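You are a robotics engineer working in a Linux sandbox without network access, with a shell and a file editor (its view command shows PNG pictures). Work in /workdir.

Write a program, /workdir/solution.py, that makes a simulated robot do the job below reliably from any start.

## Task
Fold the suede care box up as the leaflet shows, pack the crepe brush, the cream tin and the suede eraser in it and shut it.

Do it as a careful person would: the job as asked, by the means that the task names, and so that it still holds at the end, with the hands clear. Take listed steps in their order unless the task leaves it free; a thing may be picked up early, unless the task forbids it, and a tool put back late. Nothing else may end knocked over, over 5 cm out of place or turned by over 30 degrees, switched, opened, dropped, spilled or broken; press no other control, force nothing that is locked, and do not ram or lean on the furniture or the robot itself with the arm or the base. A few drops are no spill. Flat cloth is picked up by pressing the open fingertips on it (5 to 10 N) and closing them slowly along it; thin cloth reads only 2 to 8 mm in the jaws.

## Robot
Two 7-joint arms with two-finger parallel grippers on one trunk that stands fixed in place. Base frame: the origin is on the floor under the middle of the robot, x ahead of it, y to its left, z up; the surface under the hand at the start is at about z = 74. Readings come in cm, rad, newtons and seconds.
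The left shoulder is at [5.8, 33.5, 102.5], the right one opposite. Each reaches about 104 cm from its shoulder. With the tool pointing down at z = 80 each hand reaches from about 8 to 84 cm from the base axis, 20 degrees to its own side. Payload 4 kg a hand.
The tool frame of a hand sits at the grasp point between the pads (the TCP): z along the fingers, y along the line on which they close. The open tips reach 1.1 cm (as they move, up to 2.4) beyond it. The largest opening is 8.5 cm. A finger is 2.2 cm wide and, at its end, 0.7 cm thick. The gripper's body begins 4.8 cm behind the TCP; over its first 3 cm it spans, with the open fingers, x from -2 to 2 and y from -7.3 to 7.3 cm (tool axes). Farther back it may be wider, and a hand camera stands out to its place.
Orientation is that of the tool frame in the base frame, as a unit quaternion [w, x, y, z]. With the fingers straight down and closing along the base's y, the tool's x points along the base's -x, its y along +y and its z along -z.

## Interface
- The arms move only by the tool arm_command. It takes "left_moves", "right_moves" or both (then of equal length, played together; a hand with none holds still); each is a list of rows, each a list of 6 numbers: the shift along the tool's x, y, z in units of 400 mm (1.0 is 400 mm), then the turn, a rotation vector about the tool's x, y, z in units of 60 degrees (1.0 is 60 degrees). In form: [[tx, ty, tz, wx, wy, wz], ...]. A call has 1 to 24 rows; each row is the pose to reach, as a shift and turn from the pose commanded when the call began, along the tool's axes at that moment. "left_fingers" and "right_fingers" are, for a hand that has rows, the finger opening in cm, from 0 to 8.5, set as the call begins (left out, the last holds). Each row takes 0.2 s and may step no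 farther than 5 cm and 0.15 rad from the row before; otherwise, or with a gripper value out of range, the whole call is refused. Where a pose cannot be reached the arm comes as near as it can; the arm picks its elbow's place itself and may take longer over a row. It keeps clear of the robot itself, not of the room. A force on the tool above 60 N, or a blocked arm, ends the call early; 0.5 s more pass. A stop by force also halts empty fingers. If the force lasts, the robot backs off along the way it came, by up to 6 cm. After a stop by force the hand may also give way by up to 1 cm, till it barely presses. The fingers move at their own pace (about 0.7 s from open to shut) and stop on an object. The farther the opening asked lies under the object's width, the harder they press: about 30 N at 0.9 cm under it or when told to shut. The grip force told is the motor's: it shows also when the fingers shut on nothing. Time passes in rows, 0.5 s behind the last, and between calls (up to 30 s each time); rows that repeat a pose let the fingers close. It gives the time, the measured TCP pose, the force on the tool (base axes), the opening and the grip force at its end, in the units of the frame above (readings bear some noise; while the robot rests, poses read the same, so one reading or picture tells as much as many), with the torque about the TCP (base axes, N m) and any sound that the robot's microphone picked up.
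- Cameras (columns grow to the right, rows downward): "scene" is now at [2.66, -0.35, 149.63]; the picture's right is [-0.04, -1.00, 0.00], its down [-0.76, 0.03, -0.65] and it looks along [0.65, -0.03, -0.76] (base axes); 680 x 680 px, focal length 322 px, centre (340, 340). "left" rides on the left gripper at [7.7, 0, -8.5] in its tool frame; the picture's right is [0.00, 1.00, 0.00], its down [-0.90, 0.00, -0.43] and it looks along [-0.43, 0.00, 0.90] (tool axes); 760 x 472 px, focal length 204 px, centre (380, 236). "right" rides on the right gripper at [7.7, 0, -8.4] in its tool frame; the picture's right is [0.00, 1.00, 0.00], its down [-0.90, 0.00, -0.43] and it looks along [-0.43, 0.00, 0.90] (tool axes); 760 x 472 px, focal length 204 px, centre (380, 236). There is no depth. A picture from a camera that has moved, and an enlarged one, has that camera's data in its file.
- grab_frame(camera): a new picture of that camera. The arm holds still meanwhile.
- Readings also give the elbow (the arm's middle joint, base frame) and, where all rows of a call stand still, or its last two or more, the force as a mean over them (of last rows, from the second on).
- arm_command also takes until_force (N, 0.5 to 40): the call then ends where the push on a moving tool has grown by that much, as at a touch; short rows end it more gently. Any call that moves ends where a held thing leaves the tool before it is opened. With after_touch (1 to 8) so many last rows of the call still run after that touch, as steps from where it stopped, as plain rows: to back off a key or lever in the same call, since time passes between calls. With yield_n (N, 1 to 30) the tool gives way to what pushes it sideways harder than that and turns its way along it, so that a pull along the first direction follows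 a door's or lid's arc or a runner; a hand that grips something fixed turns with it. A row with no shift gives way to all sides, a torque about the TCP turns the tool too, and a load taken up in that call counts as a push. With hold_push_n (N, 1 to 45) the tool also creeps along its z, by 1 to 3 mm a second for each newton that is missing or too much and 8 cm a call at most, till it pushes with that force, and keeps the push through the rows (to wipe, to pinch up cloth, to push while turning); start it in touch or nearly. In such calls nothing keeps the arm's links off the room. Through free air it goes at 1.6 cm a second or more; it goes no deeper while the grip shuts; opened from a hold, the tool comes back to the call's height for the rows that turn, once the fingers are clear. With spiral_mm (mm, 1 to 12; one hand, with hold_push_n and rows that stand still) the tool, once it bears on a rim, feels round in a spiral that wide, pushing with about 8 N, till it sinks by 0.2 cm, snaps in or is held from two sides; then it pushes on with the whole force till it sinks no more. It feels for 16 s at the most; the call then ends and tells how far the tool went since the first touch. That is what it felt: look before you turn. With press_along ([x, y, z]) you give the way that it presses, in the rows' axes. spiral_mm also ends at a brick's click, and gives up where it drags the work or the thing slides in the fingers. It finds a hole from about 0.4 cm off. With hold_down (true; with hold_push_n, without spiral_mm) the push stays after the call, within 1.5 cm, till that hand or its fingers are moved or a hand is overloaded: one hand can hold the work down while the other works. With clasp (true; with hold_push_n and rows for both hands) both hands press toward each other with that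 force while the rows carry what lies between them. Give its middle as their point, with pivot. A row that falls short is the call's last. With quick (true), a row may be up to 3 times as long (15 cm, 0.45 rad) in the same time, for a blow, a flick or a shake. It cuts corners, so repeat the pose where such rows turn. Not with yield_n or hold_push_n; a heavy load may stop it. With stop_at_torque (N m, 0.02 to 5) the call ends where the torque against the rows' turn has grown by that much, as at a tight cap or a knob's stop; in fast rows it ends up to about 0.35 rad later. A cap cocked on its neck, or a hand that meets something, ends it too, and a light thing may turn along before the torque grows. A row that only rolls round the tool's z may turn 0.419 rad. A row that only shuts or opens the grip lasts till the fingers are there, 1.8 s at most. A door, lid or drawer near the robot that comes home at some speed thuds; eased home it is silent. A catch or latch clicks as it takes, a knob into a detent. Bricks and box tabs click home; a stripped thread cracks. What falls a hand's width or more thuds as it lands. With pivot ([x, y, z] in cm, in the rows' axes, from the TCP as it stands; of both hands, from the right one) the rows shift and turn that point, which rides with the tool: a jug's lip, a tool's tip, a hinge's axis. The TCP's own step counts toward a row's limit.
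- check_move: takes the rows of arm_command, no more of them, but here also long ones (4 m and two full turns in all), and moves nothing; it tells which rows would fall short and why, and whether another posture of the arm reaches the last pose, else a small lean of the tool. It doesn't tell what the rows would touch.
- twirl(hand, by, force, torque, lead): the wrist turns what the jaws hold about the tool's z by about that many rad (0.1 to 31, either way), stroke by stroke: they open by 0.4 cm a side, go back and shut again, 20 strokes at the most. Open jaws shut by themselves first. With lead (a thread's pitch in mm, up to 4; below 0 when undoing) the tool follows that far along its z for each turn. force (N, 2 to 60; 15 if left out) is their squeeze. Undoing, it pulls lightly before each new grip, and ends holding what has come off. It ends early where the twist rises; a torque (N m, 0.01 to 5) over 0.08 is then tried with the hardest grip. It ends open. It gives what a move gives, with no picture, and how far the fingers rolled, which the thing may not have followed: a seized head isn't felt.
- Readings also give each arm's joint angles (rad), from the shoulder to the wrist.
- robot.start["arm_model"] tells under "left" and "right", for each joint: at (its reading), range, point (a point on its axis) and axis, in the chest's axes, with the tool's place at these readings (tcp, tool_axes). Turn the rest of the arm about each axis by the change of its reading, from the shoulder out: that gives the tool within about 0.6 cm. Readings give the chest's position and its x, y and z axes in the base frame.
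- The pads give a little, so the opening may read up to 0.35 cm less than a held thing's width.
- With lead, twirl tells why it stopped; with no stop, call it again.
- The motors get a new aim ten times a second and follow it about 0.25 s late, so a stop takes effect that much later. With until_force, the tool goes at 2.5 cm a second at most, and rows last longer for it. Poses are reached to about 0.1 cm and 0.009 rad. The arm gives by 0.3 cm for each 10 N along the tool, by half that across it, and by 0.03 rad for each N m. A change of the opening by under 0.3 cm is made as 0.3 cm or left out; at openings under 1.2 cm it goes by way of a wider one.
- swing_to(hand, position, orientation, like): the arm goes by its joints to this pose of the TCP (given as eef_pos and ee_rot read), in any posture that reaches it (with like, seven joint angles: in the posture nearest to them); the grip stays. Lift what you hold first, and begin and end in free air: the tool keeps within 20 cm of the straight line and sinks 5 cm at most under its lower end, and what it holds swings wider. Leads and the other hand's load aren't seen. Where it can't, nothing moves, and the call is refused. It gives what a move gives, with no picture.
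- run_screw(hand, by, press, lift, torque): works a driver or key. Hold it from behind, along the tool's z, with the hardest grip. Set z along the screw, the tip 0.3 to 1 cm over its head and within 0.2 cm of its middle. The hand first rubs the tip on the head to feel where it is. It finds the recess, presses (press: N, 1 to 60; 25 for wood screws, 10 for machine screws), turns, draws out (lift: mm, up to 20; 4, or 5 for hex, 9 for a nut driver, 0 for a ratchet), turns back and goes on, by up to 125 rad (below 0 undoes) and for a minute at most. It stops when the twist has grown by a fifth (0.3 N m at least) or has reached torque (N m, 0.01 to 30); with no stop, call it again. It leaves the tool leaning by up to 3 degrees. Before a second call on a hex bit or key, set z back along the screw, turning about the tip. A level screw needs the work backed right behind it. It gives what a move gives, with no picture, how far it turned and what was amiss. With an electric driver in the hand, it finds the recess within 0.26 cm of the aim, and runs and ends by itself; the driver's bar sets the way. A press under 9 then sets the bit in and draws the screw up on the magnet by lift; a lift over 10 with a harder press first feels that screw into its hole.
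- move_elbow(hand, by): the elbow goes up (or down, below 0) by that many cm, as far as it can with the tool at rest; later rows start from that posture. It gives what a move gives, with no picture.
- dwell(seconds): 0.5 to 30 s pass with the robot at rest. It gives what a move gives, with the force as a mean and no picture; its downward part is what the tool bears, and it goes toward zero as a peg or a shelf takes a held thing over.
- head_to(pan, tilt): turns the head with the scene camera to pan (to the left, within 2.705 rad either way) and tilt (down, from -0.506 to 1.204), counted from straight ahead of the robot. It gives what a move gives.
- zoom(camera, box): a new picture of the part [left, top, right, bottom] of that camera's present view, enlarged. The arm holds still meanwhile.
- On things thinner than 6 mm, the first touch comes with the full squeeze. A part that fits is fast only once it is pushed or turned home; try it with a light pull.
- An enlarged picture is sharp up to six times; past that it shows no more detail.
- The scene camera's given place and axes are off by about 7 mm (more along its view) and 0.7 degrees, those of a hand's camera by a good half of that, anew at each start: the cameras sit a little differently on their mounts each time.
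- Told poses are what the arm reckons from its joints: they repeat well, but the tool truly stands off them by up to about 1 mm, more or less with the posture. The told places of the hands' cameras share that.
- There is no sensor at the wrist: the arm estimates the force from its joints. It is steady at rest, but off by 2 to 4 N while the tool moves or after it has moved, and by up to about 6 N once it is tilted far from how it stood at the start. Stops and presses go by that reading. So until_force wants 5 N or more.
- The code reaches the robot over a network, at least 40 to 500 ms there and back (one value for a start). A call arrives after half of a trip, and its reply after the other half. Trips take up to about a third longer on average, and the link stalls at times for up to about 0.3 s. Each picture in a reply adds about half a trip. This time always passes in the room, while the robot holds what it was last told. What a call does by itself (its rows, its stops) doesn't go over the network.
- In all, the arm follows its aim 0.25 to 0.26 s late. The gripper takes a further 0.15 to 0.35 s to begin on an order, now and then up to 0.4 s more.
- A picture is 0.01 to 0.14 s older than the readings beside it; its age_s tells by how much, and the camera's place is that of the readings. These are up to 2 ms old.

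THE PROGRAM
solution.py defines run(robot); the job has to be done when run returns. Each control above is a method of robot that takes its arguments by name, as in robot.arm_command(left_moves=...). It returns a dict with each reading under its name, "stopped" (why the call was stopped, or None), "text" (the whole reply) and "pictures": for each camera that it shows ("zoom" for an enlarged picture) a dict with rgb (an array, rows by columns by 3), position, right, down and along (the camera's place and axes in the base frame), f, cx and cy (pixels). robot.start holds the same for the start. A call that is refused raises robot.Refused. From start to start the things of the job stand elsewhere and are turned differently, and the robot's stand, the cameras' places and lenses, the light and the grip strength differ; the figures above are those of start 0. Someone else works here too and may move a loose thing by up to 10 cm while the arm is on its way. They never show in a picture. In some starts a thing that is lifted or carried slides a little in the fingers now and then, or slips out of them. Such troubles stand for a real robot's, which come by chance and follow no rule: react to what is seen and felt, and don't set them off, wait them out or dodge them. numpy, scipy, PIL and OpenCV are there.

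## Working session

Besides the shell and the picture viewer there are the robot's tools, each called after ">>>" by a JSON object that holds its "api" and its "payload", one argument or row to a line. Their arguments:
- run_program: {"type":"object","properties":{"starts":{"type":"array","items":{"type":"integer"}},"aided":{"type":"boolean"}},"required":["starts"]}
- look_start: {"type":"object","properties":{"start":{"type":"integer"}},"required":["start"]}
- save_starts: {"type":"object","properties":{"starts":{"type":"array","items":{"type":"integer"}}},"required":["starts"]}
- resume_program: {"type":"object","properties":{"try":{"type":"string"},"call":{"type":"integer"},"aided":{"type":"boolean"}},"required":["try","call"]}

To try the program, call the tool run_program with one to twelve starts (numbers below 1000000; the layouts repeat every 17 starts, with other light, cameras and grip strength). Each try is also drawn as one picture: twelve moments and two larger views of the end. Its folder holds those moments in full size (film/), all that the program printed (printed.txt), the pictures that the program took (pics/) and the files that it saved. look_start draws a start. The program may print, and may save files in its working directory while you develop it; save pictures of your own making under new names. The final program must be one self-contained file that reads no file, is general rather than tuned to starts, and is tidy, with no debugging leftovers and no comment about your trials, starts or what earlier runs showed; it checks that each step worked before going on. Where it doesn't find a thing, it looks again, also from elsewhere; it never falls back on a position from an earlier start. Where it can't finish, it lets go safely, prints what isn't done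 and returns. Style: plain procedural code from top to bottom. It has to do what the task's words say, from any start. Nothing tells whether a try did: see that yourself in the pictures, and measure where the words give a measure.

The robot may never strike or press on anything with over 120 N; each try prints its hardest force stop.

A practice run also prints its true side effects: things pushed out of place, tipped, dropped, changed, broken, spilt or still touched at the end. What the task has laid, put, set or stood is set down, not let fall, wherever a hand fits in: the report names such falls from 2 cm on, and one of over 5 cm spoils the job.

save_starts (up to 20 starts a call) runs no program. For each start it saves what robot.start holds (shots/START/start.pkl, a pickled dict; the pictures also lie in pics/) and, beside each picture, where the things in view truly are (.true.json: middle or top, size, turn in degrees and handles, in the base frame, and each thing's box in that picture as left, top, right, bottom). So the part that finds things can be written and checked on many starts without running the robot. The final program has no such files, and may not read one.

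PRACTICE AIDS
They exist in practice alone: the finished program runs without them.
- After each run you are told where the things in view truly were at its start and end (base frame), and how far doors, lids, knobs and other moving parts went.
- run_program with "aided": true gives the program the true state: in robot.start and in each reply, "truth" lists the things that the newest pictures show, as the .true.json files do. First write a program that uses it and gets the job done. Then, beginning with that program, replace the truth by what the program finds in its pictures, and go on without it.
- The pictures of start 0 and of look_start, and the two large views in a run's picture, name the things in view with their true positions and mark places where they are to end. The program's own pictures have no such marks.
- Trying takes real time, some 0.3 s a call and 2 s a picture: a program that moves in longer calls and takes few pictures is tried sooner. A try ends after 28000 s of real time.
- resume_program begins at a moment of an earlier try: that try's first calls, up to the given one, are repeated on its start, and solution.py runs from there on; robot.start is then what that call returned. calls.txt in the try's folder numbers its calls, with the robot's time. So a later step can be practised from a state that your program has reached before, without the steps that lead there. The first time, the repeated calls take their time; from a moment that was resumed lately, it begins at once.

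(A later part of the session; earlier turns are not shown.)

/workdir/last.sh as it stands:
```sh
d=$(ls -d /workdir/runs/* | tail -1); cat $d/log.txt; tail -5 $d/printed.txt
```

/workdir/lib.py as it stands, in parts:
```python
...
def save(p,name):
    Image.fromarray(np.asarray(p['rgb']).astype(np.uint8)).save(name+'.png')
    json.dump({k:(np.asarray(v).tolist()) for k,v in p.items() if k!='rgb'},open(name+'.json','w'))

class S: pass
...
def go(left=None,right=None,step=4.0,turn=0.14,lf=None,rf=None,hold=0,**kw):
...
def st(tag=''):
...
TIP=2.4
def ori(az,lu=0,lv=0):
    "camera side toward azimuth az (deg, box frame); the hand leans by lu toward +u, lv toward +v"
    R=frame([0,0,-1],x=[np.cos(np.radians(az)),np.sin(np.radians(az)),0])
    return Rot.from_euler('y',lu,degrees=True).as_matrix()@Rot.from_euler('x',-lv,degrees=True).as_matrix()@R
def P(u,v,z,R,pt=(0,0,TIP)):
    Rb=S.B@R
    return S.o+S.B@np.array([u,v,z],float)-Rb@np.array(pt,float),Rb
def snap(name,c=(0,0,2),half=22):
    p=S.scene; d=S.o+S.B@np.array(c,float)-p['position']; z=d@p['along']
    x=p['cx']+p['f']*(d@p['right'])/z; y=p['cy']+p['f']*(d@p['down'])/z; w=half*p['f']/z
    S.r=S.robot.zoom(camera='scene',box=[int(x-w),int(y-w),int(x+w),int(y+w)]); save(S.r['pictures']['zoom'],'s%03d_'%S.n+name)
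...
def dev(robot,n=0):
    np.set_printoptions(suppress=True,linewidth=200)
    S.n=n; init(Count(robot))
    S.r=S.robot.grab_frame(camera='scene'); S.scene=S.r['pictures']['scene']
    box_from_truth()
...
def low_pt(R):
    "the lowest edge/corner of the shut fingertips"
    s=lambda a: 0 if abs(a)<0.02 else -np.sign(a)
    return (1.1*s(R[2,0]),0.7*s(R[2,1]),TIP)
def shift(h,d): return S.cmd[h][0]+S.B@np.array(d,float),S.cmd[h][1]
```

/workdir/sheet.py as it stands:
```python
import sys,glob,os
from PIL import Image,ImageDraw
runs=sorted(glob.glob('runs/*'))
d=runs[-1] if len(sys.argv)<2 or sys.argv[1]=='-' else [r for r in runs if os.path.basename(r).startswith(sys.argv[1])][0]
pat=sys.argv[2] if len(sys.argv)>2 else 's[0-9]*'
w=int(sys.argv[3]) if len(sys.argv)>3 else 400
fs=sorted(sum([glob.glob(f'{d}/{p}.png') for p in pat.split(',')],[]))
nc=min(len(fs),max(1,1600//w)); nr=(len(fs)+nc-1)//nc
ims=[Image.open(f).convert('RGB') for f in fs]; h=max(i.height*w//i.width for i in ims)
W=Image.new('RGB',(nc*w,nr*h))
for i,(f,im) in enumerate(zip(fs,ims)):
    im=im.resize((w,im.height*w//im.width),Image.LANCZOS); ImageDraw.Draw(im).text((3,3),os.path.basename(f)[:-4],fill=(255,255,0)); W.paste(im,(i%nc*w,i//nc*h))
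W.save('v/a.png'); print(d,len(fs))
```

>>> {"api": "run_program", "payload": {
  "starts": [2],
  "aided": true
}}

```text
start 2: the program ran to its end; ended at 46 s after 20 calls; force stops 0; side effects: care box is still touched; picture: runs/005_start2/film.png
truly, at the start (base frame, cm): suede care box middle [63.0, -13.6, 74.1], turned -178.0 degrees; crepe brush middle [66.3, 24.7, 75.3], turned -1.0 degrees; suede care box inside top [63.0, -13.8, 74.3], turned -178.0 degrees; cream tin middle [63.1, 11.5, 75.1], turned 102.0 degrees; suede eraser middle [53.3, 9.9, 74.9], turned 9.0 degrees; suede care box right back ear middle [52.1, -24.1, 74.1], turned to 0.0 degrees (shut 90.0, open 0.0); suede care box right side middle [51.8, -14.0, 74.1], turned to -0.0 degrees (shut 90.0, open 0.0); suede care box right lid wing middle [53.4, -34.2, 74.1], turned to 0.0 degrees (shut 90.0, open 0.0); suede care box back wall middle [63.3, -23.9, 74.1], turned to -0.0 degrees (shut 90.0, open 0.0); suede care box right front ear middle [51.5, -3.7, 74.1], turned to -0.0 degrees (shut 90.0, open 0.0); suede care box lid middle [63.6, -33.6, 74.1], turned to 0.0 degrees (shut 90.0, open 0.0); suede care box front wall middle [62.7, -3.4, 74.1], turned to -0.0 degrees (shut 90.0, open 0.0); suede care box wall top middle [62.6, -0.5, 74.1], turned to -0.0 degrees (shut 90.0, open 0.0); suede care box left back ear middle [74.5, -23.5, 74.1], turned to 0.0 degrees (shut 90.0, open 0.0); suede care box lid flap middle [63.8, -42.8, 74.1], turned to 0.0 degrees (shut 90.0, open 0.0); suede care box left side middle [74.2, -13.3, 74.1], turned to -0.0 degrees (shut 90.0, open 0.0)
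truly, at the end (base frame, cm): suede care box middle [63.0, -13.7, 74.1], turned -178.0 degrees; crepe brush middle [66.3, 24.7, 75.3], turned -1.0 degrees; suede care box inside top [63.0, -13.8, 74.3], turned -178.0 degrees; cream tin middle [63.1, 11.5, 75.1], turned 102.0 degrees; suede eraser middle [53.3, 9.9, 74.9], turned 9.0 degrees; suede care box front wall middle [62.7, -3.4, 74.2], turned to 0.0 degrees (shut 90.0, open 0.0); suede care box wall top middle [62.6, -0.6, 74.2], turned to -0.0 degrees (shut 90.0, open 0.0); suede care box right side middle [51.8, -14.0, 74.1], turned to -0.0 degrees (shut 90.0, open 0.0); suede care box right back ear middle [52.1, -24.2, 74.2], turned to 0.0 degrees (shut 90.0, open 0.0); suede care box inner wall middle [62.6, 2.3, 74.2], turned to -0.0 degrees (shut 90.0, open 0.0); suede care box left front ear middle [73.9, -3.1, 74.2], turned to 0.0 degrees (shut 90.0, open 0.0); suede care box right front ear middle [51.5, -3.8, 74.2], turned to 0.0 degrees (shut 90.0, open 0.0); suede care box left side middle [74.2, -13.3, 74.2], turned to 0.0 degrees (shut 90.0, open 0.0); suede care box back wall middle [63.3, -23.9, 74.1], turned to -0.0 degrees (shut 90.0, open 0.0); suede care box right lid wing middle [53.5, -34.2, 74.2], turned to 0.0 degrees (shut 90.0, open 0.0); suede care box left back ear middle [74.5, -23.5, 74.2], turned to 0.0 degrees (shut 90.0, open 0.0)
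truly, parts that move: suede care box right back ear turns from 90 (shut) to 0 (open) degrees: 0 at the start, 0 to 0 on the way, 0 at the end; suede care box right side turns from 90 (shut) to 0 (open) degrees: -0 at the start, -0 to -0 on the way, -0 at the end; suede care box right lid wing turns from 90 (shut) to 0 (open) degrees: 0 at the start, 0 to 0 on the way, 0 at the end; suede care box back wall turns from 90 (shut) to 0 (open) degrees: -0 at the start, -0 to -0 on the way, -0 at the end; suede care box right front ear turns from 90 (shut) to 0 (open) degrees: -0 at the start, -0 to -0 on the way, 0 at the end; suede care box lid turns from 90 (shut) to 0 (open) degrees: 0 at the start, 0 to 0 on the way, 0 at the end; suede care box front wall turns from 90 (shut) to 0 (open) degrees: -0 at the start, -0 to -0 on the way, 0 at the end; suede care box wall top turns from 90 (shut) to 0 (open) degrees: -0 at the start, -0 to -0 on the way, -0 at the end
```

```bash
cd /workdir && sh last.sh; python3 sheet.py - 's[0-9]*' 600
```

```text
swing left [0.342, 0.735, 0.463, 1.3, 2.182, -1.316, 1.89] [-0.    0.04  0.06] None
swing right [-0.108, 0.436, -0.447, 1.625, 0.199, 1.129, -1.923] [ 0.01 -0.03 -0.02] None
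[4] near:  | box [0.  0.  0.1] -178.0 t0 | l [-0.    4.11  2.1 ] F[ 3. -0. -1.] o0.0 | r [-15.49  -3.95   1.  ] F[0. 1. 2.] o0.0
[5] down:  | box [-0.  -0.1  0.1] -178.0 t0 | l [0.04 4.07 0.9 ] F[-0.  0.  5.] o0.0 | r [-15.56  -3.97   0.  ] F[ 0. -0.  1.] o0.0
[6] in 0.2:  | box [-0.  -0.1  0.1] -178.0 t0 | l [0.04 4.07 0.9 ] F[-0.  0.  5.] o0.0 | r [-14.68  -3.98   0.06] F[-0. -1.  0.] o0.0
[7] in 0.1:  | box [-0.  -0.1  0.1] -178.0 t0 | l [0.04 4.07 0.9 ] F[-0.  0.  5.] o0.0 | r [-14.61  -3.95   0.06] F[ 0. -1.  1.] o0.0
[8] in 0:  | box [-0.  -0.1  0.1] -178.0 t0 | l [0.04 4.07 0.9 ] F[-0.  0.  5.] o0.0 | r [-14.52  -3.95   0.05] F[-0. -2.  0.] o0.0
[9] in -0.1:  | box [-0.  -0.1  0.1] -178.0 t0 | l [0.04 4.07 0.9 ] F[-0.  0.  5.] o0.0 | r [-14.41  -3.95   0.07] F[-1. -2.  1.] o0.0
[10] in -0.2:  | box [-0.  -0.1  0.1] -178.0 t0 | l [0.05 4.06 0.9 ] F[0. 0. 5.] o0.0 | r [-14.29  -4.05   0.11] F[-1. -0. -0.] o0.0
[11] arc 5:  | box [-0.  -0.1  0.1] -178.0 t0 | l [0.06 4.06 0.9 ] F[-0.  0.  5.] o0.0 | r [-14.3   -4.02   0.49] F[ 1. -2. -0.] o0.0
[12] arc 10:  | box [-0.  -0.1  0.1] -178.0 t0 | l [0.05 4.06 0.9 ] F[0. 0. 5.] o0.0 | r [-14.23  -4.03   0.9 ] F[ 1. -2. -1.] o0.0
[13] arc 20:  | box [-0.  -0.1  0.1] -178.0 t0 | l [0.06 4.06 0.9 ] F[-0.  0.  5.] o0.0 | r [-13.92  -4.     1.78] F[-1. -1. -0.] o0.0
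[14] arc 30:  | box [-0.  -0.1  0.1] -178.0 t0 | l [0.06 4.06 0.9 ] F[-0.  0.  5.] o0.0 | r [-13.66  -3.96   2.54] F[ 1. -0.  1.] o0.0
[15] arc 40:  | box [-0.  -0.1  0.1] -178.0 t0 | l [0.06 4.06 0.9 ] F[ 0. -0.  5.] o0.0 | r [-13.1   -4.03   3.23] F[ 1. -1.  1.] o0.0
[16] arc 50:  | box [-0.  -0.1  0.1] -178.0 t0 | l [0.06 4.06 0.9 ] F[0. 0. 5.] o0.0 | r [-12.5   -4.     3.87] F[ 1. -0. -0.] o0.0
[17] arc 60:  | box [-0.  -0.1  0.1] -178.0 t0 | l [0.06 4.06 0.9 ] F[ 0. -0.  5.] o0.0 | r [-11.85  -3.97   4.33] F[ 0. -3. -0.] o0.0
[19] release:  | box [-0.  -0.1  0.1] -178.0 t0 | l [0.07 4.06 0.9 ] F[ 0. -0.  5.] o0.0 | r [-15.77  -3.97   4.34] F[ 1. -2.  1.] o0.0
runs/005_start2 2
```

View /workdir/v/a.png

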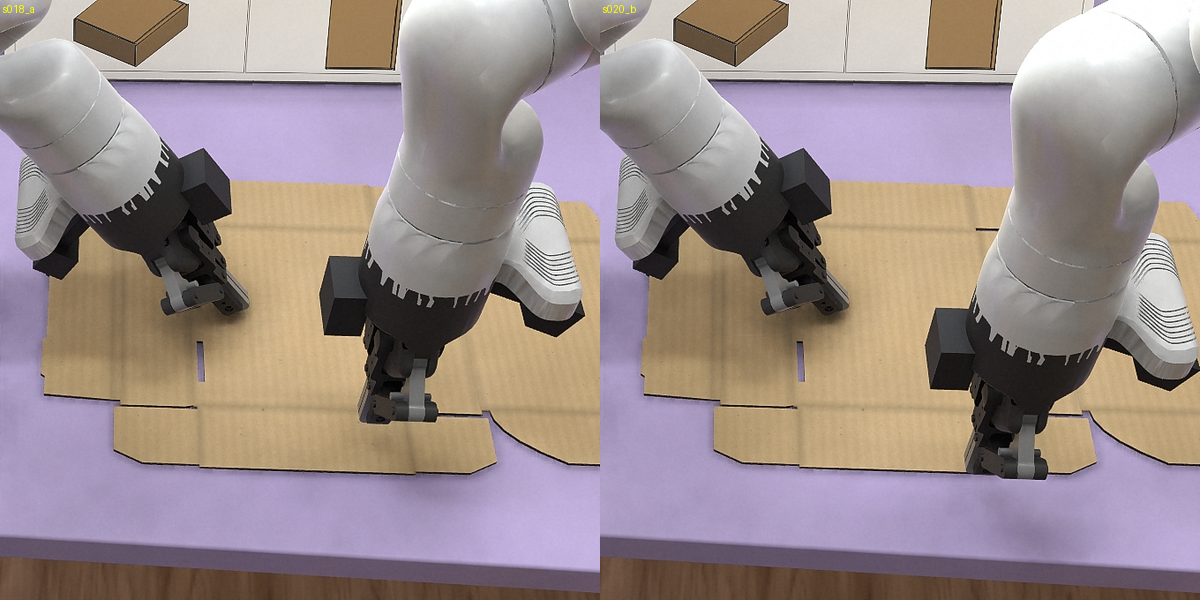

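```bash
cd /workdir && cat lib.py > solution.py; cat >> solution.py <<'EOF'
def run(robot):
    dev(robot,5)
    RL=ori(90,0,35); RR=ori(-90,0,0)
    for z in (-0.4,-0.6,-0.8):
        go(left=P(0,5,z,RL,low_pt(RL)),step=0.4); st(f'L {z}')
    for z in (0,-0.1,-0.2,-0.3,-0.4,0.2,0.0):
        go(right=P(-15.5,-4,z,RR),step=0.4); st(f'R {z}')
    for d in (0,-0.2,-0.3,-0.4,-0.5,-0.6):
        go(right=P(-13.77-0.7-d,-4,0.0,RR),step=0.3); st(f'in {d}')
    S.r=S.robot.zoom(camera='right',box=[330,215,430,285]); save(S.r['pictures']['zoom'],'s000')
    for a in (5,10,20,30,40,50,60):
        t=np.radians(a); r=5.12-0.6
        go(right=P(-8.65-r*np.cos(t)-0.7,-4,0.0+r*np.sin(t),RR),step=0.3); st(f'arc {a}')
    snap('a')
    go(right=shift('right',[-4,0,0]),step=1); st('release')
EOF
```

```text
(no output)
```

>>> {"api": "resume_program", "payload": {
  "try": "005_start2",
  "call": 5,
  "aided": true
}}

```text
start 2: the program ran to its end; ended at 56 s after 27 calls; force stops 0; side effects: care box is still touched; picture: runs/006_start2/film.png
truly, at the start (base frame, cm): suede care box middle [63.0, -13.6, 74.1], turned -178.0 degrees; crepe brush middle [66.3, 24.7, 75.3], turned -1.0 degrees; suede care box inside top [63.0, -13.8, 74.3], turned -178.0 degrees; cream tin middle [63.1, 11.5, 75.1], turned 102.0 degrees; suede eraser middle [53.3, 9.9, 74.9], turned 9.0 degrees; suede care box right back ear middle [52.1, -24.1, 74.1], turned to 0.0 degrees (shut 90.0, open 0.0); suede care box right side middle [51.8, -14.0, 74.1], turned to -0.0 degrees (shut 90.0, open 0.0); suede care box right lid wing middle [53.4, -34.2, 74.1], turned to 0.0 degrees (shut 90.0, open 0.0); suede care box back wall middle [63.3, -23.9, 74.1], turned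 to -0.0 degrees (shut 90.0, open 0.0); suede care box right front ear middle [51.5, -3.7, 74.1], turned to -0.0 degrees (shut 90.0, open 0.0); suede care box lid middle [63.6, -33.6, 74.1], turned to 0.0 degrees (shut 90.0, open 0.0); suede care box front wall middle [62.7, -3.4, 74.1], turned to -0.0 degrees (shut 90.0, open 0.0); suede care box wall top middle [62.6, -0.5, 74.1], turned to -0.0 degrees (shut 90.0, open 0.0); suede care box left back ear middle [74.5, -23.5, 74.1], turned to 0.0 degrees (shut 90.0, open 0.0); suede care box lid flap middle [63.8, -42.8, 74.1], turned to 0.0 degrees (shut 90.0, open 0.0); suede care box left side middle [74.2, -13.3, 74.1], turned to -0.0 degrees (shut 90.0, open 0.0)
truly, at the end (base frame, cm): suede care box middle [63.1, -13.7, 74.1], turned -178.0 degrees; crepe brush middle [66.3, 24.7, 75.3], turned -1.0 degrees; suede care box inside top [63.1, -13.9, 74.3], turned -178.0 degrees; cream tin middle [63.1, 11.5, 75.1], turned 102.0 degrees; suede eraser middle [53.3, 9.9, 74.9], turned 9.0 degrees; suede care box front wall middle [62.8, -3.5, 74.1], turned to 0.0 degrees (shut 90.0, open 0.0); suede care box wall top middle [62.7, -0.6, 74.2], turned to -0.0 degrees (shut 90.0, open 0.0); suede care box right side middle [51.8, -14.0, 74.1], turned to 0.0 degrees (shut 90.0, open 0.0); suede care box right back ear middle [52.2, -24.2, 74.2], turned to 0.0 degrees (shut 90.0, open 0.0); suede care box inner wall middle [62.6, 2.3, 74.2], turned to -0.0 degrees (shut 90.0, open 0.0); suede care box left front ear middle [74.0, -3.1, 74.2], turned to 0.0 degrees (shut 90.0, open 0.0); suede care box right front ear middle [51.6, -3.8, 74.2], turned to 0.0 degrees (shut 90.0, open 0.0); suede care box left side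 middle [74.3, -13.4, 74.1], turned to 0.0 degrees (shut 90.0, open 0.0); suede care box back wall middle [63.4, -23.9, 74.1], turned to 0.0 degrees (shut 90.0, open 0.0); suede care box right lid wing middle [53.5, -34.2, 74.2], turned to 0.0 degrees (shut 90.0, open 0.0); suede care box left back ear middle [74.5, -23.5, 74.2], turned to 0.0 degrees (shut 90.0, open 0.0)
truly, parts that move: suede care box right back ear turns from 90 (shut) to 0 (open) degrees: 0 at the start, 0 to 0 on the way, 0 at the end; suede care box right side turns from 90 (shut) to 0 (open) degrees: -0 at the start, -0 to -0 on the way, 0 at the end; suede care box right lid wing turns from 90 (shut) to 0 (open) degrees: 0 at the start, 0 to 0 on the way, 0 at the end; suede care box back wall turns from 90 (shut) to 0 (open) degrees: -0 at the start, -0 to -0 on the way, 0 at the end; suede care box right front ear turns from 90 (shut) to 0 (open) degrees: -0 at the start, -0 to -0 on the way, 0 at the end; suede care box lid turns from 90 (shut) to 0 (open) degrees: 0 at the start, 0 to 0 on the way, 0 at the end; suede care box front wall turns from 90 (shut) to 0 (open) degrees: -0 at the start, -0 to -0 on the way, 0 at the end; suede care box wall top turns from 90 (shut) to 0 (open) degrees: -0 at the start, -0 to -0 on the way, -0 at the end
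```

```bash
cd /workdir && sh last.sh; python3 sheet.py - 's[0-9]*' 600
```

```text
[7] L -0.4:  | box [0.  0.  0.1] -178.0 t0 | l [0.09 4.17 0.87] F[-2.  4. 14.] o0.0 | r [-15.54  -3.79   0.03] F[ 0. -0.  1.] o0.0
[8] L -0.6:  | box [0.  0.  0.1] -178.0 t0 | l [0.09 4.17 0.87] F[-3.  5. 16.] o0.0 | r [-15.55  -3.79   0.02] F[ 0. -0.  0.] o0.0
[9] L -0.8:  | box [0.  0.  0.1] -178.0 t0 | l [0.1  4.16 0.86] F[-5.  6. 19.] o0.0 | r [-15.56  -3.79   0.03] F[ 1. -0.  1.] o0.0
[10] R 0:  | box [0.  0.  0.1] -178.0 t0 | l [0.1  4.16 0.86] F[-5.  6. 19.] o0.0 | r [-15.48  -3.98   0.08] F[-1. -2.  1.] o0.0
[11] R -0.1:  | box [0.  0.  0.1] -178.0 t0 | l [0.1  4.16 0.86] F[-4.  6. 19.] o0.0 | r [-15.53  -3.97   0.02] F[-0. -0.  0.] o0.0
[12] R -0.2:  | box [0.  0.  0.1] -178.0 t0 | l [0.11 4.15 0.87] F[-4.  6. 19.] o0.0 | r [-15.5   -3.97   0.01] F[-1. -1.  1.] o0.0
[13] R -0.3:  | box [0.  0.  0.1] -178.0 t0 | l [0.1  4.15 0.86] F[-4.  6. 19.] o0.0 | r [-15.49  -3.97   0.01] F[-1. -1.  4.] o0.0
[14] R -0.4:  | box [0.  0.  0.1] -178.0 t0 | l [0.1  4.15 0.87] F[-4.  6. 19.] o0.0 | r [-15.49  -3.97   0.01] F[-2. -1.  6.] o0.0
[15] R 0.2:  | box [0.  0.  0.1] -178.0 t0 | l [0.11 4.15 0.86] F[-4.  5. 19.] o0.0 | r [-15.49  -4.06   0.27] F[-0. -1.  0.] o0.0
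[16] R 0.0:  | box [0.  0.  0.1] -178.0 t0 | l [0.11 4.15 0.86] F[-4.  6. 19.] o0.0 | r [-15.46  -4.05   0.11] F[ 1. -0.  1.] o0.0
[17] in 0:  | box [0.  0.  0.1] -178.0 t0 | l [0.11 4.15 0.86] F[-4.  5. 19.] o0.0 | r [-14.41  -3.98   0.13] F[-0. -1.  1.] o0.0
[18] in -0.2:  | box [0.  0.  0.1] -178.0 t0 | l [0.11 4.14 0.87] F[-4.  5. 19.] o0.0 | r [-14.31  -3.95   0.15] F[ 1. -1.  0.] o0.0
[19] in -0.3:  | box [0.  0.  0.1] -178.0 t0 | l [0.11 4.14 0.86] F[-4.  6. 19.] o0.0 | r [-14.25  -3.99   0.18] F[-0. -1.  2.] o0.0
[20] in -0.4:  | box [0.  0.  0.1] -178.0 t0 | l [0.11 4.14 0.87] F[-4.  5. 19.] o0.0 | r [-14.13  -3.97   0.26] F[-1. -0.  4.] o0.0
[21] in -0.5:  | box [0.  0.  0.1] -178.0 t0 | l [0.11 4.14 0.87] F[-4.  5. 19.] o0.0 | r [-14.    -3.96   0.25] F[-2. -3.  5.] o0.0
[22] in -0.6:  | box [0.  0.  0.1] -178.0 t0 | l [0.11 4.14 0.87] F[-4.  5. 19.] o0.0 | r [-13.87  -4.01   0.29] F[-1. -2.  5.] o0.0
[24] arc 5:  | box [0.  0.  0.1] -178.0 t0 | l [0.12 4.14 0.86] F[-4.  6. 19.] o0.0 | r [-13.86  -4.03   0.47] F[ 0. -3. -0.] o0.0
[25] arc 10:  | box [0.  0.  0.1] -178.0 t0 | l [0.12 4.14 0.86] F[-4.  5. 19.] o0.0 | r [-13.84  -3.96   0.82] F[-0. -0.  1.] o0.0
[26] arc 20:  | box [0.  0.  0.1] -178.0 t0 | l [0.12 4.13 0.87] F[-4.  5. 19.] o0.0 | r [-13.54  -4.01   1.67] F[ 1. -1.  2.] o0.0
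[27] arc 30:  | box [ 0.1 -0.   0.1] -178.0 t0 | l [0.12 4.13 0.86] F[-4.  5. 19.] o0.0 | r [-13.21  -4.     2.34] F[ 0. -1.  1.] o0.0
[28] arc 40:  | box [ 0.1 -0.   0.1] -178.0 t0 | l [0.13 4.13 0.86] F[-4.  5. 19.] o0.0 | r [-12.76  -3.99   3.01] F[-1. -2.  0.] o0.0
[29] arc 50:  | box [ 0.1 -0.   0.1] -178.0 t0 | l [0.13 4.13 0.86] F[-4.  5. 19.] o0.0 | r [-12.25  -4.02   3.55] F[-1. -0.  0.] o0.0
[30] arc 60:  | box [ 0.1 -0.   0.1] -178.0 t0 | l [0.13 4.13 0.87] F[-4.  5. 19.] o0.0 | r [-11.61  -3.97   4.03] F[ 1. -2.  0.] o0.0
[32] release:  | box [ 0.1 -0.   0.1] -178.0 t0 | l [0.13 4.12 0.86] F[-4.  5. 19.] o0.0 | r [-15.64  -3.93   3.98] F[ 0. -3. -0.] o0.0
runs/006_start2 2
```

View /workdir/v/a.png

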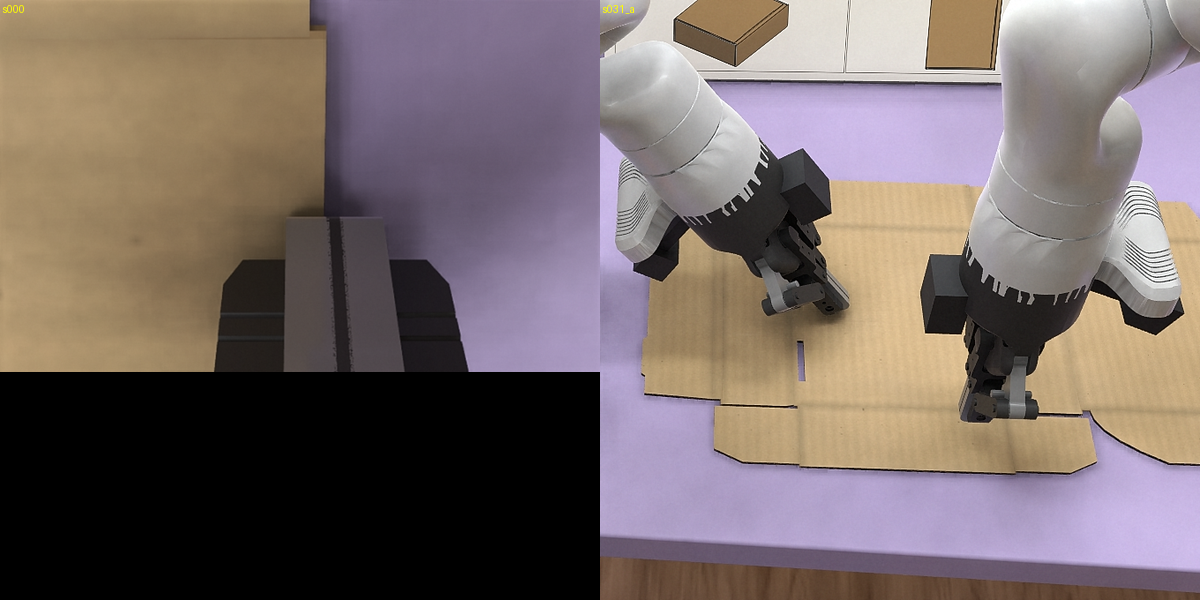

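```bash
cd /workdir && sed -i 's/^def st(tag=..):/def st(tag="",hands=("left","right")):/; s/^    for h in(.left.,.right.):$/    for h in hands:/' lib.py && cat lib.py > solution.py; cat >> solution.py <<'EOF'
def run(robot):
    dev(robot,5)
    RL=ori(90,0,35); H=['right']
    go(left=P(0,5,-0.7,RL,low_pt(RL)),step=0.4)
    for name,RR,pt,op in (('back',ori(-90),(0,-0.7,TIP),0),('xface',ori(0),(1.1,0,TIP),0),('pad',ori(-90,-6,0),(0,4.27,1.1),8.5)):
        go(right=shift('right',[-2,0,4]),rf=op)
        go(right=[P(-15,-4,4,RR,pt),P(-15,-4,1,RR,pt)]); 
        z0=-0.2+(0.07 if op else 0)
        go(right=P(-14.5,-4,z0,RR,pt),step=0.4); st(name,H)
        for d in (0,0.15,0.3,0.45):
            go(right=P(-13.77+d,-4,z0,RR,pt),step=0.3); st(f'in {d}',H)
        snap(name,(-13,-4,1),7)
        for a in (5,15,30):
            t=np.radians(a); r=5.12-0.45
            go(right=P(-8.65-r*np.cos(t),-4,z0+r*np.sin(t),RR,pt),step=0.3); st(f'arc {a}',H)
        go(right=shift('right',[-2,0,0]),step=1); st('release',H)
EOF
```

```text
(no output)
```

>>> {"api": "resume_program", "payload": {
  "try": "005_start2",
  "call": 5,
  "aided": true
}}

```text
start 2: the program ran to its end; ended at 76 s after 38 calls; force stops 0; side effects: care box is still touched; picture: runs/007_start2/film.png
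truly, at the start (base frame, cm): suede care box middle [63.0, -13.6, 74.1], turned -178.0 degrees; crepe brush middle [66.3, 24.7, 75.3], turned -1.0 degrees; suede care box inside top [63.0, -13.8, 74.3], turned -178.0 degrees; cream tin middle [63.1, 11.5, 75.1], turned 102.0 degrees; suede eraser middle [53.3, 9.9, 74.9], turned 9.0 degrees; suede care box right back ear middle [52.1, -24.1, 74.1], turned to 0.0 degrees (shut 90.0, open 0.0); suede care box right side middle [51.8, -14.0, 74.1], turned to -0.0 degrees (shut 90.0, open 0.0); suede care box right lid wing middle [53.4, -34.2, 74.1], turned to 0.0 degrees (shut 90.0, open 0.0); suede care box back wall middle [63.3, -23.9, 74.1], turned to -0.0 degrees (shut 90.0, open 0.0); suede care box right front ear middle [51.5, -3.7, 74.1], turned to -0.0 degrees (shut 90.0, open 0.0); suede care box lid middle [63.6, -33.6, 74.1], turned to 0.0 degrees (shut 90.0, open 0.0); suede care box front wall middle [62.7, -3.4, 74.1], turned to -0.0 degrees (shut 90.0, open 0.0); suede care box wall top middle [62.6, -0.5, 74.1], turned to -0.0 degrees (shut 90.0, open 0.0); suede care box left back ear middle [74.5, -23.5, 74.1], turned to 0.0 degrees (shut 90.0, open 0.0); suede care box lid flap middle [63.8, -42.8, 74.1], turned to 0.0 degrees (shut 90.0, open 0.0); suede care box left side middle [74.2, -13.3, 74.1], turned to -0.0 degrees (shut 90.0, open 0.0)
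truly, at the end (base frame, cm): suede care box middle [63.4, -13.8, 74.1], turned -178.0 degrees; crepe brush middle [66.3, 24.7, 75.3], turned -1.0 degrees; suede care box inside top [63.4, -14.0, 74.3], turned -178.0 degrees; cream tin middle [63.1, 11.5, 75.1], turned 102.0 degrees; suede eraser middle [53.3, 9.9, 74.9], turned 9.0 degrees; suede care box right side middle [52.1, -14.3, 74.2], turned to 0.7 degrees (shut 90.0, open 0.0); suede care box front wall middle [62.9, -3.6, 74.2], turned to 0.0 degrees (shut 90.0, open 0.0); suede care box right back ear middle [52.6, -24.4, 74.2], turned to 0.0 degrees (shut 90.0, open 0.0); suede care box wall top middle [62.8, -0.7, 74.2], turned to -0.0 degrees (shut 90.0, open 0.0); suede care box inner wall middle [62.7, 2.2, 74.2], turned to -0.0 degrees (shut 90.0, open 0.0); suede care box left front ear middle [74.1, -3.1, 74.2], turned to 0.0 degrees (shut 90.0, open 0.0); suede care box right front ear middle [51.7, -4.0, 74.2], turned to 0.0 degrees (shut 90.0, open 0.0); suede care box left side middle [74.6, -13.3, 74.2], turned to 0.0 degrees (shut 90.0, open 0.0); suede care box back wall middle [63.8, -24.0, 74.1], turned to 0.0 degrees (shut 90.0, open 0.0); suede care box right lid wing middle [54.1, -34.5, 74.2], turned to 0.0 degrees (shut 90.0, open 0.0); suede care box left back ear middle [75.0, -23.5, 74.2], turned to 0.0 degrees (shut 90.0, open 0.0)
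truly, parts that move: suede care box right back ear turns from 90 (shut) to 0 (open) degrees: 0 at the start, 0 to 0 on the way, 0 at the end; suede care box right side turns from 90 (shut) to 0 (open) degrees: -0 at the start, -0 to 2 on the way, 0.7 at the end; suede care box right lid wing turns from 90 (shut) to 0 (open) degrees: 0 at the start, 0 to 0 on the way, 0 at the end; suede care box back wall turns from 90 (shut) to 0 (open) degrees: -0 at the start, -0 to -0 on the way, 0 at the end; suede care box right front ear turns from 90 (shut) to 0 (open) degrees: -0 at the start, -0 to -0 on the way, 0 at the end; suede care box lid turns from 90 (shut) to 0 (open) degrees: 0 at the start, 0 to 0 on the way, -0 at the end; suede care box front wall turns from 90 (shut) to 0 (open) degrees: -0 at the start, -0 to -0 on the way, 0 at the end; suede care box wall top turns from 90 (shut) to 0 (open) degrees: -0 at the start, -0 to -0 on the way, -0 at the end
```

```bash
cd /workdir && sh last.sh; python3 sheet.py - 's[0-9]*' 400
```

```text
[10] back:  | box [0.  0.  0.1] -178.0 t0 | r [-15.14  -3.94   0.  ] F[-0. -2.  4.] o0.0
[11] in 0:  | box [0.  0.  0.1] -178.0 t0 | r [-14.42  -3.96   0.  ] F[-1. -1.  5.] o0.0
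[12] in 0.15:  | box [0.  0.  0.1] -178.0 t0 | r [-14.33  -3.94  -0.01] F[-2. -2.  6.] o0.0
[13] in 0.3:  | box [ 0.1 -0.   0.1] -178.0 t0 | r [-14.29  -3.95   0.  ] F[-5. -1.  6.] o0.0
[14] in 0.45:  | box [ 0.1 -0.   0.1] -178.0 t0 | r [-14.27  -3.95   0.  ] F[-5. -2.  7.] o0.0
[16] arc 5: Sn=1 | box [ 0.2 -0.   0.1] -178.0 t0 | r [-14.13  -4.01   0.11] F[-2. -1. -0.] o0.0
[17] arc 15:  | box [ 0.3 -0.   0.1] -178.0 t0 | r [-13.74  -3.94   0.97] F[ 1. -1.  1.] o0.0
[18] arc 30:  | box [ 0.3 -0.   0.1] -178.0 t0 | r [-13.29  -3.93   2.18] F[-1. -2.  0.] o0.0
[19] release:  | box [ 0.3 -0.   0.1] -178.0 t0 | r [-15.28  -4.03   2.17] F[ 2. -0.  0.] o0.0
[22] xface:  | box [ 0.3 -0.1  0.1] -178.0 t0 | r [-15.6   -4.    -0.01] F[-3. -2.  6.] o0.0
[23] in 0:  | box [ 0.3 -0.1  0.1] -178.0 t0 | r [-14.88  -3.93   0.01] F[-1. -1.  5.] o0.0
[24] in 0.15:  | box [ 0.3 -0.1  0.1] -178.0 t0 | r [-14.7   -3.93  -0.01] F[-2. -3.  5.] o0.0
[25] in 0.3:  | box [ 0.3 -0.1  0.1] -178.0 t0 | r [-14.62  -3.95  -0.01] F[-3. -2.  5.] o0.0
[26] in 0.45:  | box [ 0.3 -0.1  0.1] -178.0 t0 | r [-14.56  -3.96  -0.03] F[-5. -0.  6.] o0.0
[28] arc 5: Sn=1 | box [ 0.3 -0.1  0.1] -178.0 t0 | r [-14.54  -3.95   0.06] F[-2. -1. -0.] o0.0
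[29] arc 15: Sn=1 | box [ 0.3 -0.1  0.1] -178.0 t0 | r [-14.17  -4.     1.04] F[ 1. -2.  0.] o0.0
[30] arc 30: Sn=1 | box [ 0.3 -0.1  0.1] -178.0 t0 | r [-13.69  -4.03   2.16] F[-1. -1.  1.] o0.0
[31] release: Sn=1 | box [ 0.3 -0.1  0.1] -178.0 t0 | r [-15.75  -3.96   2.25] F[-0. -1.  0.] o0.0
[34] pad: Sn=1 | box [ 0.3 -0.1  0.1] -178.0 t0 | r [-10.04  -4.    -0.86] F[-0. -1.  2.] o8.5
[35] in 0: Sn=1 | box [ 0.3 -0.1  0.1] -178.0 t0 | r [-9.29 -3.93 -0.83] F[-1. -1.  1.] o8.5
[36] in 0.15: Sn=1 | box [ 0.3 -0.1  0.1] -178.0 t0 | r [-9.15 -3.99 -0.87] F[-2. -2.  3.] o8.5
[37] in 0.3: Sn=1 | box [ 0.3 -0.1  0.1] -178.0 t0 | r [-9.06 -4.03 -0.86] F[-3. -2.  3.] o8.5
[38] in 0.45: Sn=1 | box [ 0.3 -0.1  0.1] -178.0 t0 | r [-9.   -4.   -0.86] F[-2.  0.  5.] o8.5
[40] arc 5: Sn=2 | box [ 0.3 -0.1  0.1] -178.0 t0 | r [-8.97 -4.01 -0.75] F[-2.  0.  0.] o8.5
[41] arc 15: Sn=1 | box [ 0.4 -0.1  0.1] -178.0 t0 | r [-8.65 -3.99  0.22] F[ 2. -1.  1.] o8.5
[42] arc 30: Sn=1 | box [ 0.4 -0.1  0.1] -178.0 t0 | r [-8.22 -4.05  1.4 ] F[ 0.  1. -1.] o8.5
[43] release: Sn=1 | box [ 0.4 -0.1  0.1] -178.0 t0 | r [-10.16  -4.03   1.41] F[ 1. -1.  1.] o8.5
runs/007_start2 3
```

View /workdir/v/a.png

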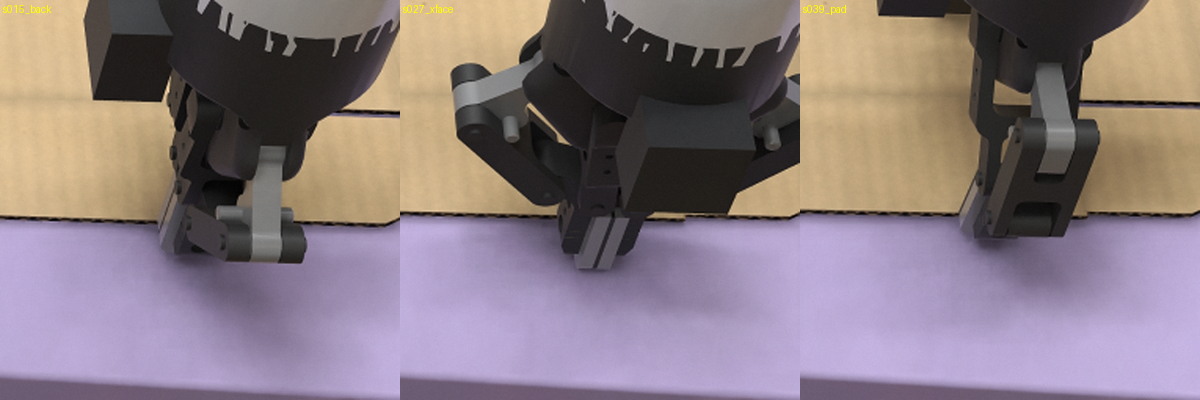

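```bash
cd /workdir && cat lib.py > solution.py; cat >> solution.py <<'EOF'
def run(robot):
    dev(robot,4)
    RL=ori(90,0,35); H=['right']
    RR=ori(-90); pt=(0,-0.7,TIP)
    go(left=P(3,0,1.5,RL,low_pt(RL)),right=P(-14.5,0,1,RR,pt))
    go(left=P(3,0,-1.7,RL,low_pt(RL)),right=P(-14.5,0,-0.2,RR,pt),step=0.4); st('down')
    z0=-0.2
    for d in (0.3,0.6,0.9):
        go(right=P(-13.77+d,0,z0,RR,pt),step=0.3); st(f'in {d}')
    for a in (3,6,9,12,16,20,30,40,50,60):
        t=np.radians(a); r=5.12-0.9
        go(right=P(-8.65-r*np.cos(t),0,z0+r*np.sin(t),RR,pt),step=0.3); st(f'arc {a}',H)
    snap('a',(-10,0,1),10)
    go(right=shift('right',[-4,0,0]),step=1); st('release',H)
EOF
```

```text
(no output)
```

>>> {"api": "resume_program", "payload": {
  "try": "005_start2",
  "call": 4,
  "aided": true
}}

```text
start 2: the program ran to its end; ended at 48 s after 18 calls; force stops 0; side effects: care box is still touched; picture: runs/008_start2/film.png
truly, at the start (base frame, cm): suede care box middle [63.0, -13.6, 74.1], turned -178.0 degrees; crepe brush middle [66.3, 24.7, 75.3], turned -1.0 degrees; suede care box inside top [63.0, -13.8, 74.3], turned -178.0 degrees; cream tin middle [63.1, 11.5, 75.1], turned 102.0 degrees; suede eraser middle [53.3, 9.9, 74.9], turned 9.0 degrees; suede care box right back ear middle [52.1, -24.1, 74.1], turned to 0.0 degrees (shut 90.0, open 0.0); suede care box right side middle [51.8, -14.0, 74.1], turned to -0.0 degrees (shut 90.0, open 0.0); suede care box right lid wing middle [53.4, -34.2, 74.1], turned to 0.0 degrees (shut 90.0, open 0.0); suede care box back wall middle [63.3, -23.9, 74.1], turned to -0.0 degrees (shut 90.0, open 0.0); suede care box right front ear middle [51.5, -3.7, 74.1],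 turned to -0.0 degrees (shut 90.0, open 0.0); suede care box lid middle [63.6, -33.6, 74.1], turned to 0.0 degrees (shut 90.0, open 0.0); suede care box front wall middle [62.7, -3.4, 74.1], turned to -0.0 degrees (shut 90.0, open 0.0); suede care box wall top middle [62.6, -0.5, 74.1], turned to -0.0 degrees (shut 90.0, open 0.0); suede care box left back ear middle [74.5, -23.5, 74.1], turned to 0.0 degrees (shut 90.0, open 0.0); suede care box lid flap middle [63.8, -42.8, 74.1], turned to 0.0 degrees (shut 90.0, open 0.0); suede care box left side middle [74.2, -13.3, 74.1], turned to -0.0 degrees (shut 90.0, open 0.0)
truly, at the end (base frame, cm): suede care box middle [63.4, -13.9, 74.1], turned -178.0 degrees; crepe brush middle [66.3, 24.7, 75.3], turned -1.0 degrees; suede care box inside top [63.4, -14.0, 74.3], turned -178.0 degrees; cream tin middle [63.1, 11.5, 75.1], turned 102.0 degrees; suede eraser middle [53.3, 9.9, 74.9], turned 9.0 degrees; suede care box right side middle [52.2, -14.2, 74.1], turned to 0.0 degrees (shut 90.0, open 0.0); suede care box left side middle [74.6, -13.5, 74.2], turned to 0.0 degrees (shut 90.0, open 0.0); suede care box front wall middle [63.1, -3.6, 74.2], turned to 0.0 degrees (shut 90.0, open 0.0); suede care box back wall middle [63.7, -24.1, 74.1], turned to 0.0 degrees (shut 90.0, open 0.0); suede care box right front ear middle [51.9, -3.9, 74.2], turned to 0.0 degrees (shut 90.0, open 0.0); suede care box right back ear middle [52.5, -24.3, 74.2], turned to 0.0 degrees (shut 90.0, open 0.0); suede care box left front ear middle [74.3, -3.3, 74.2], turned to 0.0 degrees (shut 90.0, open 0.0); suede care box wall top middle [63.0, -0.7, 74.2], turned to -0.0 degrees (shut 90.0, open 0.0); suede care box left back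 ear middle [74.9, -23.7, 74.2], turned to 0.0 degrees (shut 90.0, open 0.0); suede care box inner wall middle [62.9, 2.1, 74.2], turned to -0.0 degrees (shut 90.0, open 0.0); suede care box lid middle [63.9, -33.8, 74.1], turned to -0.0 degrees (shut 90.0, open 0.0)
truly, parts that move: suede care box right back ear turns from 90 (shut) to 0 (open) degrees: 0 at the start, 0 to 0 on the way, 0 at the end; suede care box right side turns from 90 (shut) to 0 (open) degrees: -0 at the start, -0 to 8.6 on the way, 0 at the end; suede care box right lid wing turns from 90 (shut) to 0 (open) degrees: 0 at the start, 0 to 0 on the way, 0 at the end; suede care box back wall turns from 90 (shut) to 0 (open) degrees: -0 at the start, -0 to -0 on the way, 0 at the end; suede care box right front ear turns from 90 (shut) to 0 (open) degrees: -0 at the start, -0 to -0 on the way, 0 at the end; suede care box lid turns from 90 (shut) to 0 (open) degrees: 0 at the start, 0 to 0 on the way, -0 at the end; suede care box front wall turns from 90 (shut) to 0 (open) degrees: -0 at the start, -0 to -0 on the way, 0 at the end; suede care box wall top turns from 90 (shut) to 0 (open) degrees: -0 at the start, -0 to -0 on the way, -0 at the end
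```

```bash
cd /workdir && sh last.sh
```

```text
[7] down:  | box [ 0.1 -0.1  0.1] -178.0 t0 | l [ 3.2  -1.02  0.89] F[-5.  6. 21.] o0.0 | r [-15.27   0.09  -0.01] F[1. 0. 3.] o0.0
[8] in 0.3:  | box [ 0.1 -0.2  0.1] -178.0 t0 | l [ 3.21 -1.01  0.89] F[-5.  6. 21.] o0.0 | r [-14.34   0.02   0.01] F[-2. -1.  7.] o0.0
[9] in 0.6:  | box [ 0.1 -0.2  0.1] -178.0 t0 | l [ 3.22 -1.03  0.89] F[-4.  6. 21.] o0.0 | r [-14.21   0.05  -0.02] F[-4. -1.  8.] o0.0
[10] in 0.9:  | box [ 0.2 -0.2  0.1] -178.0 t0 | l [ 3.31 -1.07  0.87] F[-2.  5. 20.] o0.0 | r [-14.1    0.02  -0.02] F[-5. -2.  9.] o0.0
[11] arc 3:  | box [ 0.3 -0.2  0.1] -178.0 t0 | r [-14.05   0.    -0.01] F[-4. -2.  5.] o0.0
[12] arc 6:  | box [ 0.3 -0.2  0.1] -178.0 t0 | r [-14.     0.     0.05] F[-3. -1.  1.] o0.0
[13] arc 9: Sn=3 | box [ 0.3 -0.2  0.1] -178.0 t0 | r [-14.     0.     0.27] F[-5. -1. -1.] o0.0
[14] arc 12: Sn=5 | box [ 0.3 -0.2  0.1] -178.0 t0 | r [-13.92  -0.03   0.47] F[-6. -1. -1.] o0.0
[15] arc 16: Sn=9 | box [ 0.4 -0.2  0.1] -178.0 t0 | r [-13.9    0.     0.75] F[-5. -0. -2.] o0.0
[16] arc 20:  | box [ 0.4 -0.2  0.1] -178.0 t0 | r [-13.33  -0.     1.35] F[ 1. -1.  1.] o0.0
[17] arc 30:  | box [ 0.4 -0.2  0.1] -178.0 t0 | r [-12.99   0.     1.97] F[ 1. -0. -0.] o0.0
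[18] arc 40:  | box [ 0.4 -0.2  0.1] -178.0 t0 | r [-12.62   0.05   2.56] F[ 0. -1.  1.] o0.0
[19] arc 50:  | box [ 0.4 -0.2  0.1] -178.0 t0 | r [-12.1    0.     3.05] F[-1. -2.  0.] o0.0
[20] arc 60:  | box [ 0.4 -0.2  0.1] -178.0 t0 | r [-11.53   0.06   3.47] F[ 1. -1. -0.] o0.0
[22] release:  | box [ 0.4 -0.3  0.1] -178.0 t0 | r [-15.49  -0.01   3.54] F[ 2. -1.  1.] o0.0
```

```bash
cd /workdir && cat lib.py > solution.py; cat >> solution.py <<'EOF'
def run(robot):
    dev(robot,4)
    RL=ori(90,0,35); H=['right']
    RR=ori(-90); pt=(0,-0.7,TIP)
    go(left=P(3,0,1.5,RL,low_pt(RL)),right=P(-14.5,0,1,RR,pt))
    go(left=P(3,0.6,-2.2,RL,low_pt(RL)),right=P(-14.5,0,-0.2,RR,pt),step=0.4); st('down')
    d=1.5
    go(right=P(-13.77+d,0,0,RR,pt),step=0.5); st(f'in {d}')
    r=5.12-d
    go(right=[P(-8.65-5.12*np.cos(t)+d*np.cos(t*1.2),0,0.4+5.12*np.sin(t),RR,pt) for t in np.radians([0,10,20,30])],step=0.6); st('30')
    go(right=[P(-8.65-5.12*np.cos(t)+d*np.cos(t*1.2),0,0.2+5.12*np.sin(t),RR,pt) for t in np.radians([40,50])],step=0.6); st('50')
    snap('a',(-10,0,1),10)
    go(right=shift('right',[-4,0,0]),step=1); st('release',H)
EOF
```

```text
(no output)
```

>>> {"api": "resume_program", "payload": {
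  "try": "005_start2",
  "call": 4,
  "aided": true
}}

```text
start 2: the program ran to its end; ended at 41 s after 8 calls; force stops 0; side effects: care box is still touched; picture: runs/009_start2/film.png
truly, at the start (base frame, cm): suede care box middle [63.0, -13.6, 74.1], turned -178.0 degrees; crepe brush middle [66.3, 24.7, 75.3], turned -1.0 degrees; suede care box inside top [63.0, -13.8, 74.3], turned -178.0 degrees; cream tin middle [63.1, 11.5, 75.1], turned 102.0 degrees; suede eraser middle [53.3, 9.9, 74.9], turned 9.0 degrees; suede care box right back ear middle [52.1, -24.1, 74.1], turned to 0.0 degrees (shut 90.0, open 0.0); suede care box right side middle [51.8, -14.0, 74.1], turned to -0.0 degrees (shut 90.0, open 0.0); suede care box right lid wing middle [53.4, -34.2, 74.1], turned to 0.0 degrees (shut 90.0, open 0.0); suede care box back wall middle [63.3, -23.9, 74.1], turned to -0.0 degrees (shut 90.0, open 0.0); suede care box right front ear middle [51.5, -3.7, 74.1], turned to -0.0 degrees (shut 90.0, open 0.0); suede care box lid middle [63.6, -33.6, 74.1], turned to 0.0 degrees (shut 90.0, open 0.0); suede care box front wall middle [62.7, -3.4, 74.1], turned to -0.0 degrees (shut 90.0, open 0.0); suede care box wall top middle [62.6, -0.5, 74.1], turned to -0.0 degrees (shut 90.0, open 0.0); suede care box left back ear middle [74.5, -23.5, 74.1], turned to 0.0 degrees (shut 90.0, open 0.0); suede care box lid flap middle [63.8, -42.8, 74.1], turned to 0.0 degrees (shut 90.0, open 0.0); suede care box left side middle [74.2, -13.3, 74.1], turned to -0.0 degrees (shut 90.0, open 0.0)
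truly, at the end (base frame, cm): suede care box middle [63.6, -13.6, 74.1], turned -178.0 degrees; crepe brush middle [66.3, 24.7, 75.3], turned -1.0 degrees; suede care box inside top [63.6, -13.8, 74.3], turned -178.0 degrees; cream tin middle [63.1, 11.5, 75.1], turned 102.0 degrees; suede eraser middle [53.3, 9.9, 74.9], turned 9.0 degrees; suede care box right side middle [52.4, -14.0, 74.2], turned to 0.0 degrees (shut 90.0, open 0.0); suede care box left side middle [74.9, -13.3, 74.2], turned to 0.0 degrees (shut 90.0, open 0.0); suede care box front wall middle [63.3, -3.4, 74.2], turned to 0.0 degrees (shut 90.0, open 0.0); suede care box back wall middle [63.9, -23.8, 74.1], turned to 0.0 degrees (shut 90.0, open 0.0); suede care box left front ear middle [74.5, -3.0, 74.2], turned to 0.0 degrees (shut 90.0, open 0.0); suede care box wall top middle [63.2, -0.5, 74.2], turned to -0.0 degrees (shut 90.0, open 0.0); suede care box right back ear middle [52.8, -24.1, 74.2], turned to 0.0 degrees (shut 90.0, open 0.0); suede care box right front ear middle [52.1, -3.7, 74.2], turned to 0.0 degrees (shut 90.0, open 0.0); suede care box left back ear middle [75.1, -23.5, 74.2], turned to 0.0 degrees (shut 90.0, open 0.0); suede care box inner wall middle [63.2, 2.3, 74.2], turned to -0.0 degrees (shut 90.0, open 0.0); suede care box lid middle [64.2, -33.5, 74.2], turned to -0.0 degrees (shut 90.0, open 0.0)
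truly, parts that move: suede care box right back ear turns from 90 (shut) to 0 (open) degrees: 0 at the start, 0 to 0 on the way, 0 at the end; suede care box right side turns from 90 (shut) to 0 (open) degrees: -0 at the start, -0 to -0 on the way, 0 at the end; suede care box right lid wing turns from 90 (shut) to 0 (open) degrees: 0 at the start, 0 to 0 on the way, 0 at the end; suede care box back wall turns from 90 (shut) to 0 (open) degrees: -0 at the start, -0 to -0 on the way, 0 at the end; suede care box right front ear turns from 90 (shut) to 0 (open) degrees: -0 at the start, -0 to -0 on the way, 0 at the end; suede care box lid turns from 90 (shut) to 0 (open) degrees: 0 at the start, 0 to 0 on the way, -0 at the end; suede care box front wall turns from 90 (shut) to 0 (open) degrees: -0 at the start, -0 to -0 on the way, 0 at the end; suede care box wall top turns from 90 (shut) to 0 (open) degrees: -0 at the start, -0 to -0 on the way, -0 at the end
```

```bash
cd /workdir && sh last.sh
```

```text
[7] down:  | box [-0.  -0.1  0.1] -178.0 t0 | l [ 3.03 -0.7   0.89] F[-8.  4. 26.] o0.0 | r [-15.31   0.02  -0.01] F[-1. -2.  4.] o0.0
[8] in 1.5:  | box [ 0.6 -0.   0.1] -178.0 t0 | l [ 3.58 -0.65  0.87] F[-1.  2. 26.] o0.0 | r [-13.67   0.03  -0.02] F[-10.  -1.   5.] o0.0
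[9] 30:  | box [ 0.6 -0.   0.1] -178.0 t0 | l [ 3.62 -0.66  0.87] F[-0.  1. 25.] o0.0 | r [-12.59   0.03   2.98] F[-0. -1. -1.] o0.0
[10] 50:  | box [ 0.6 -0.   0.1] -178.0 t0 | l [ 3.62 -0.66  0.87] F[-0.  1. 25.] o0.0 | r [-11.94  -0.01   4.19] F[ 0. -0.  1.] o0.0
[12] release:  | box [ 0.6 -0.   0.1] -178.0 t0 | r [-15.95   0.01   4.16] F[-0. -1.  0.] o0.0
```

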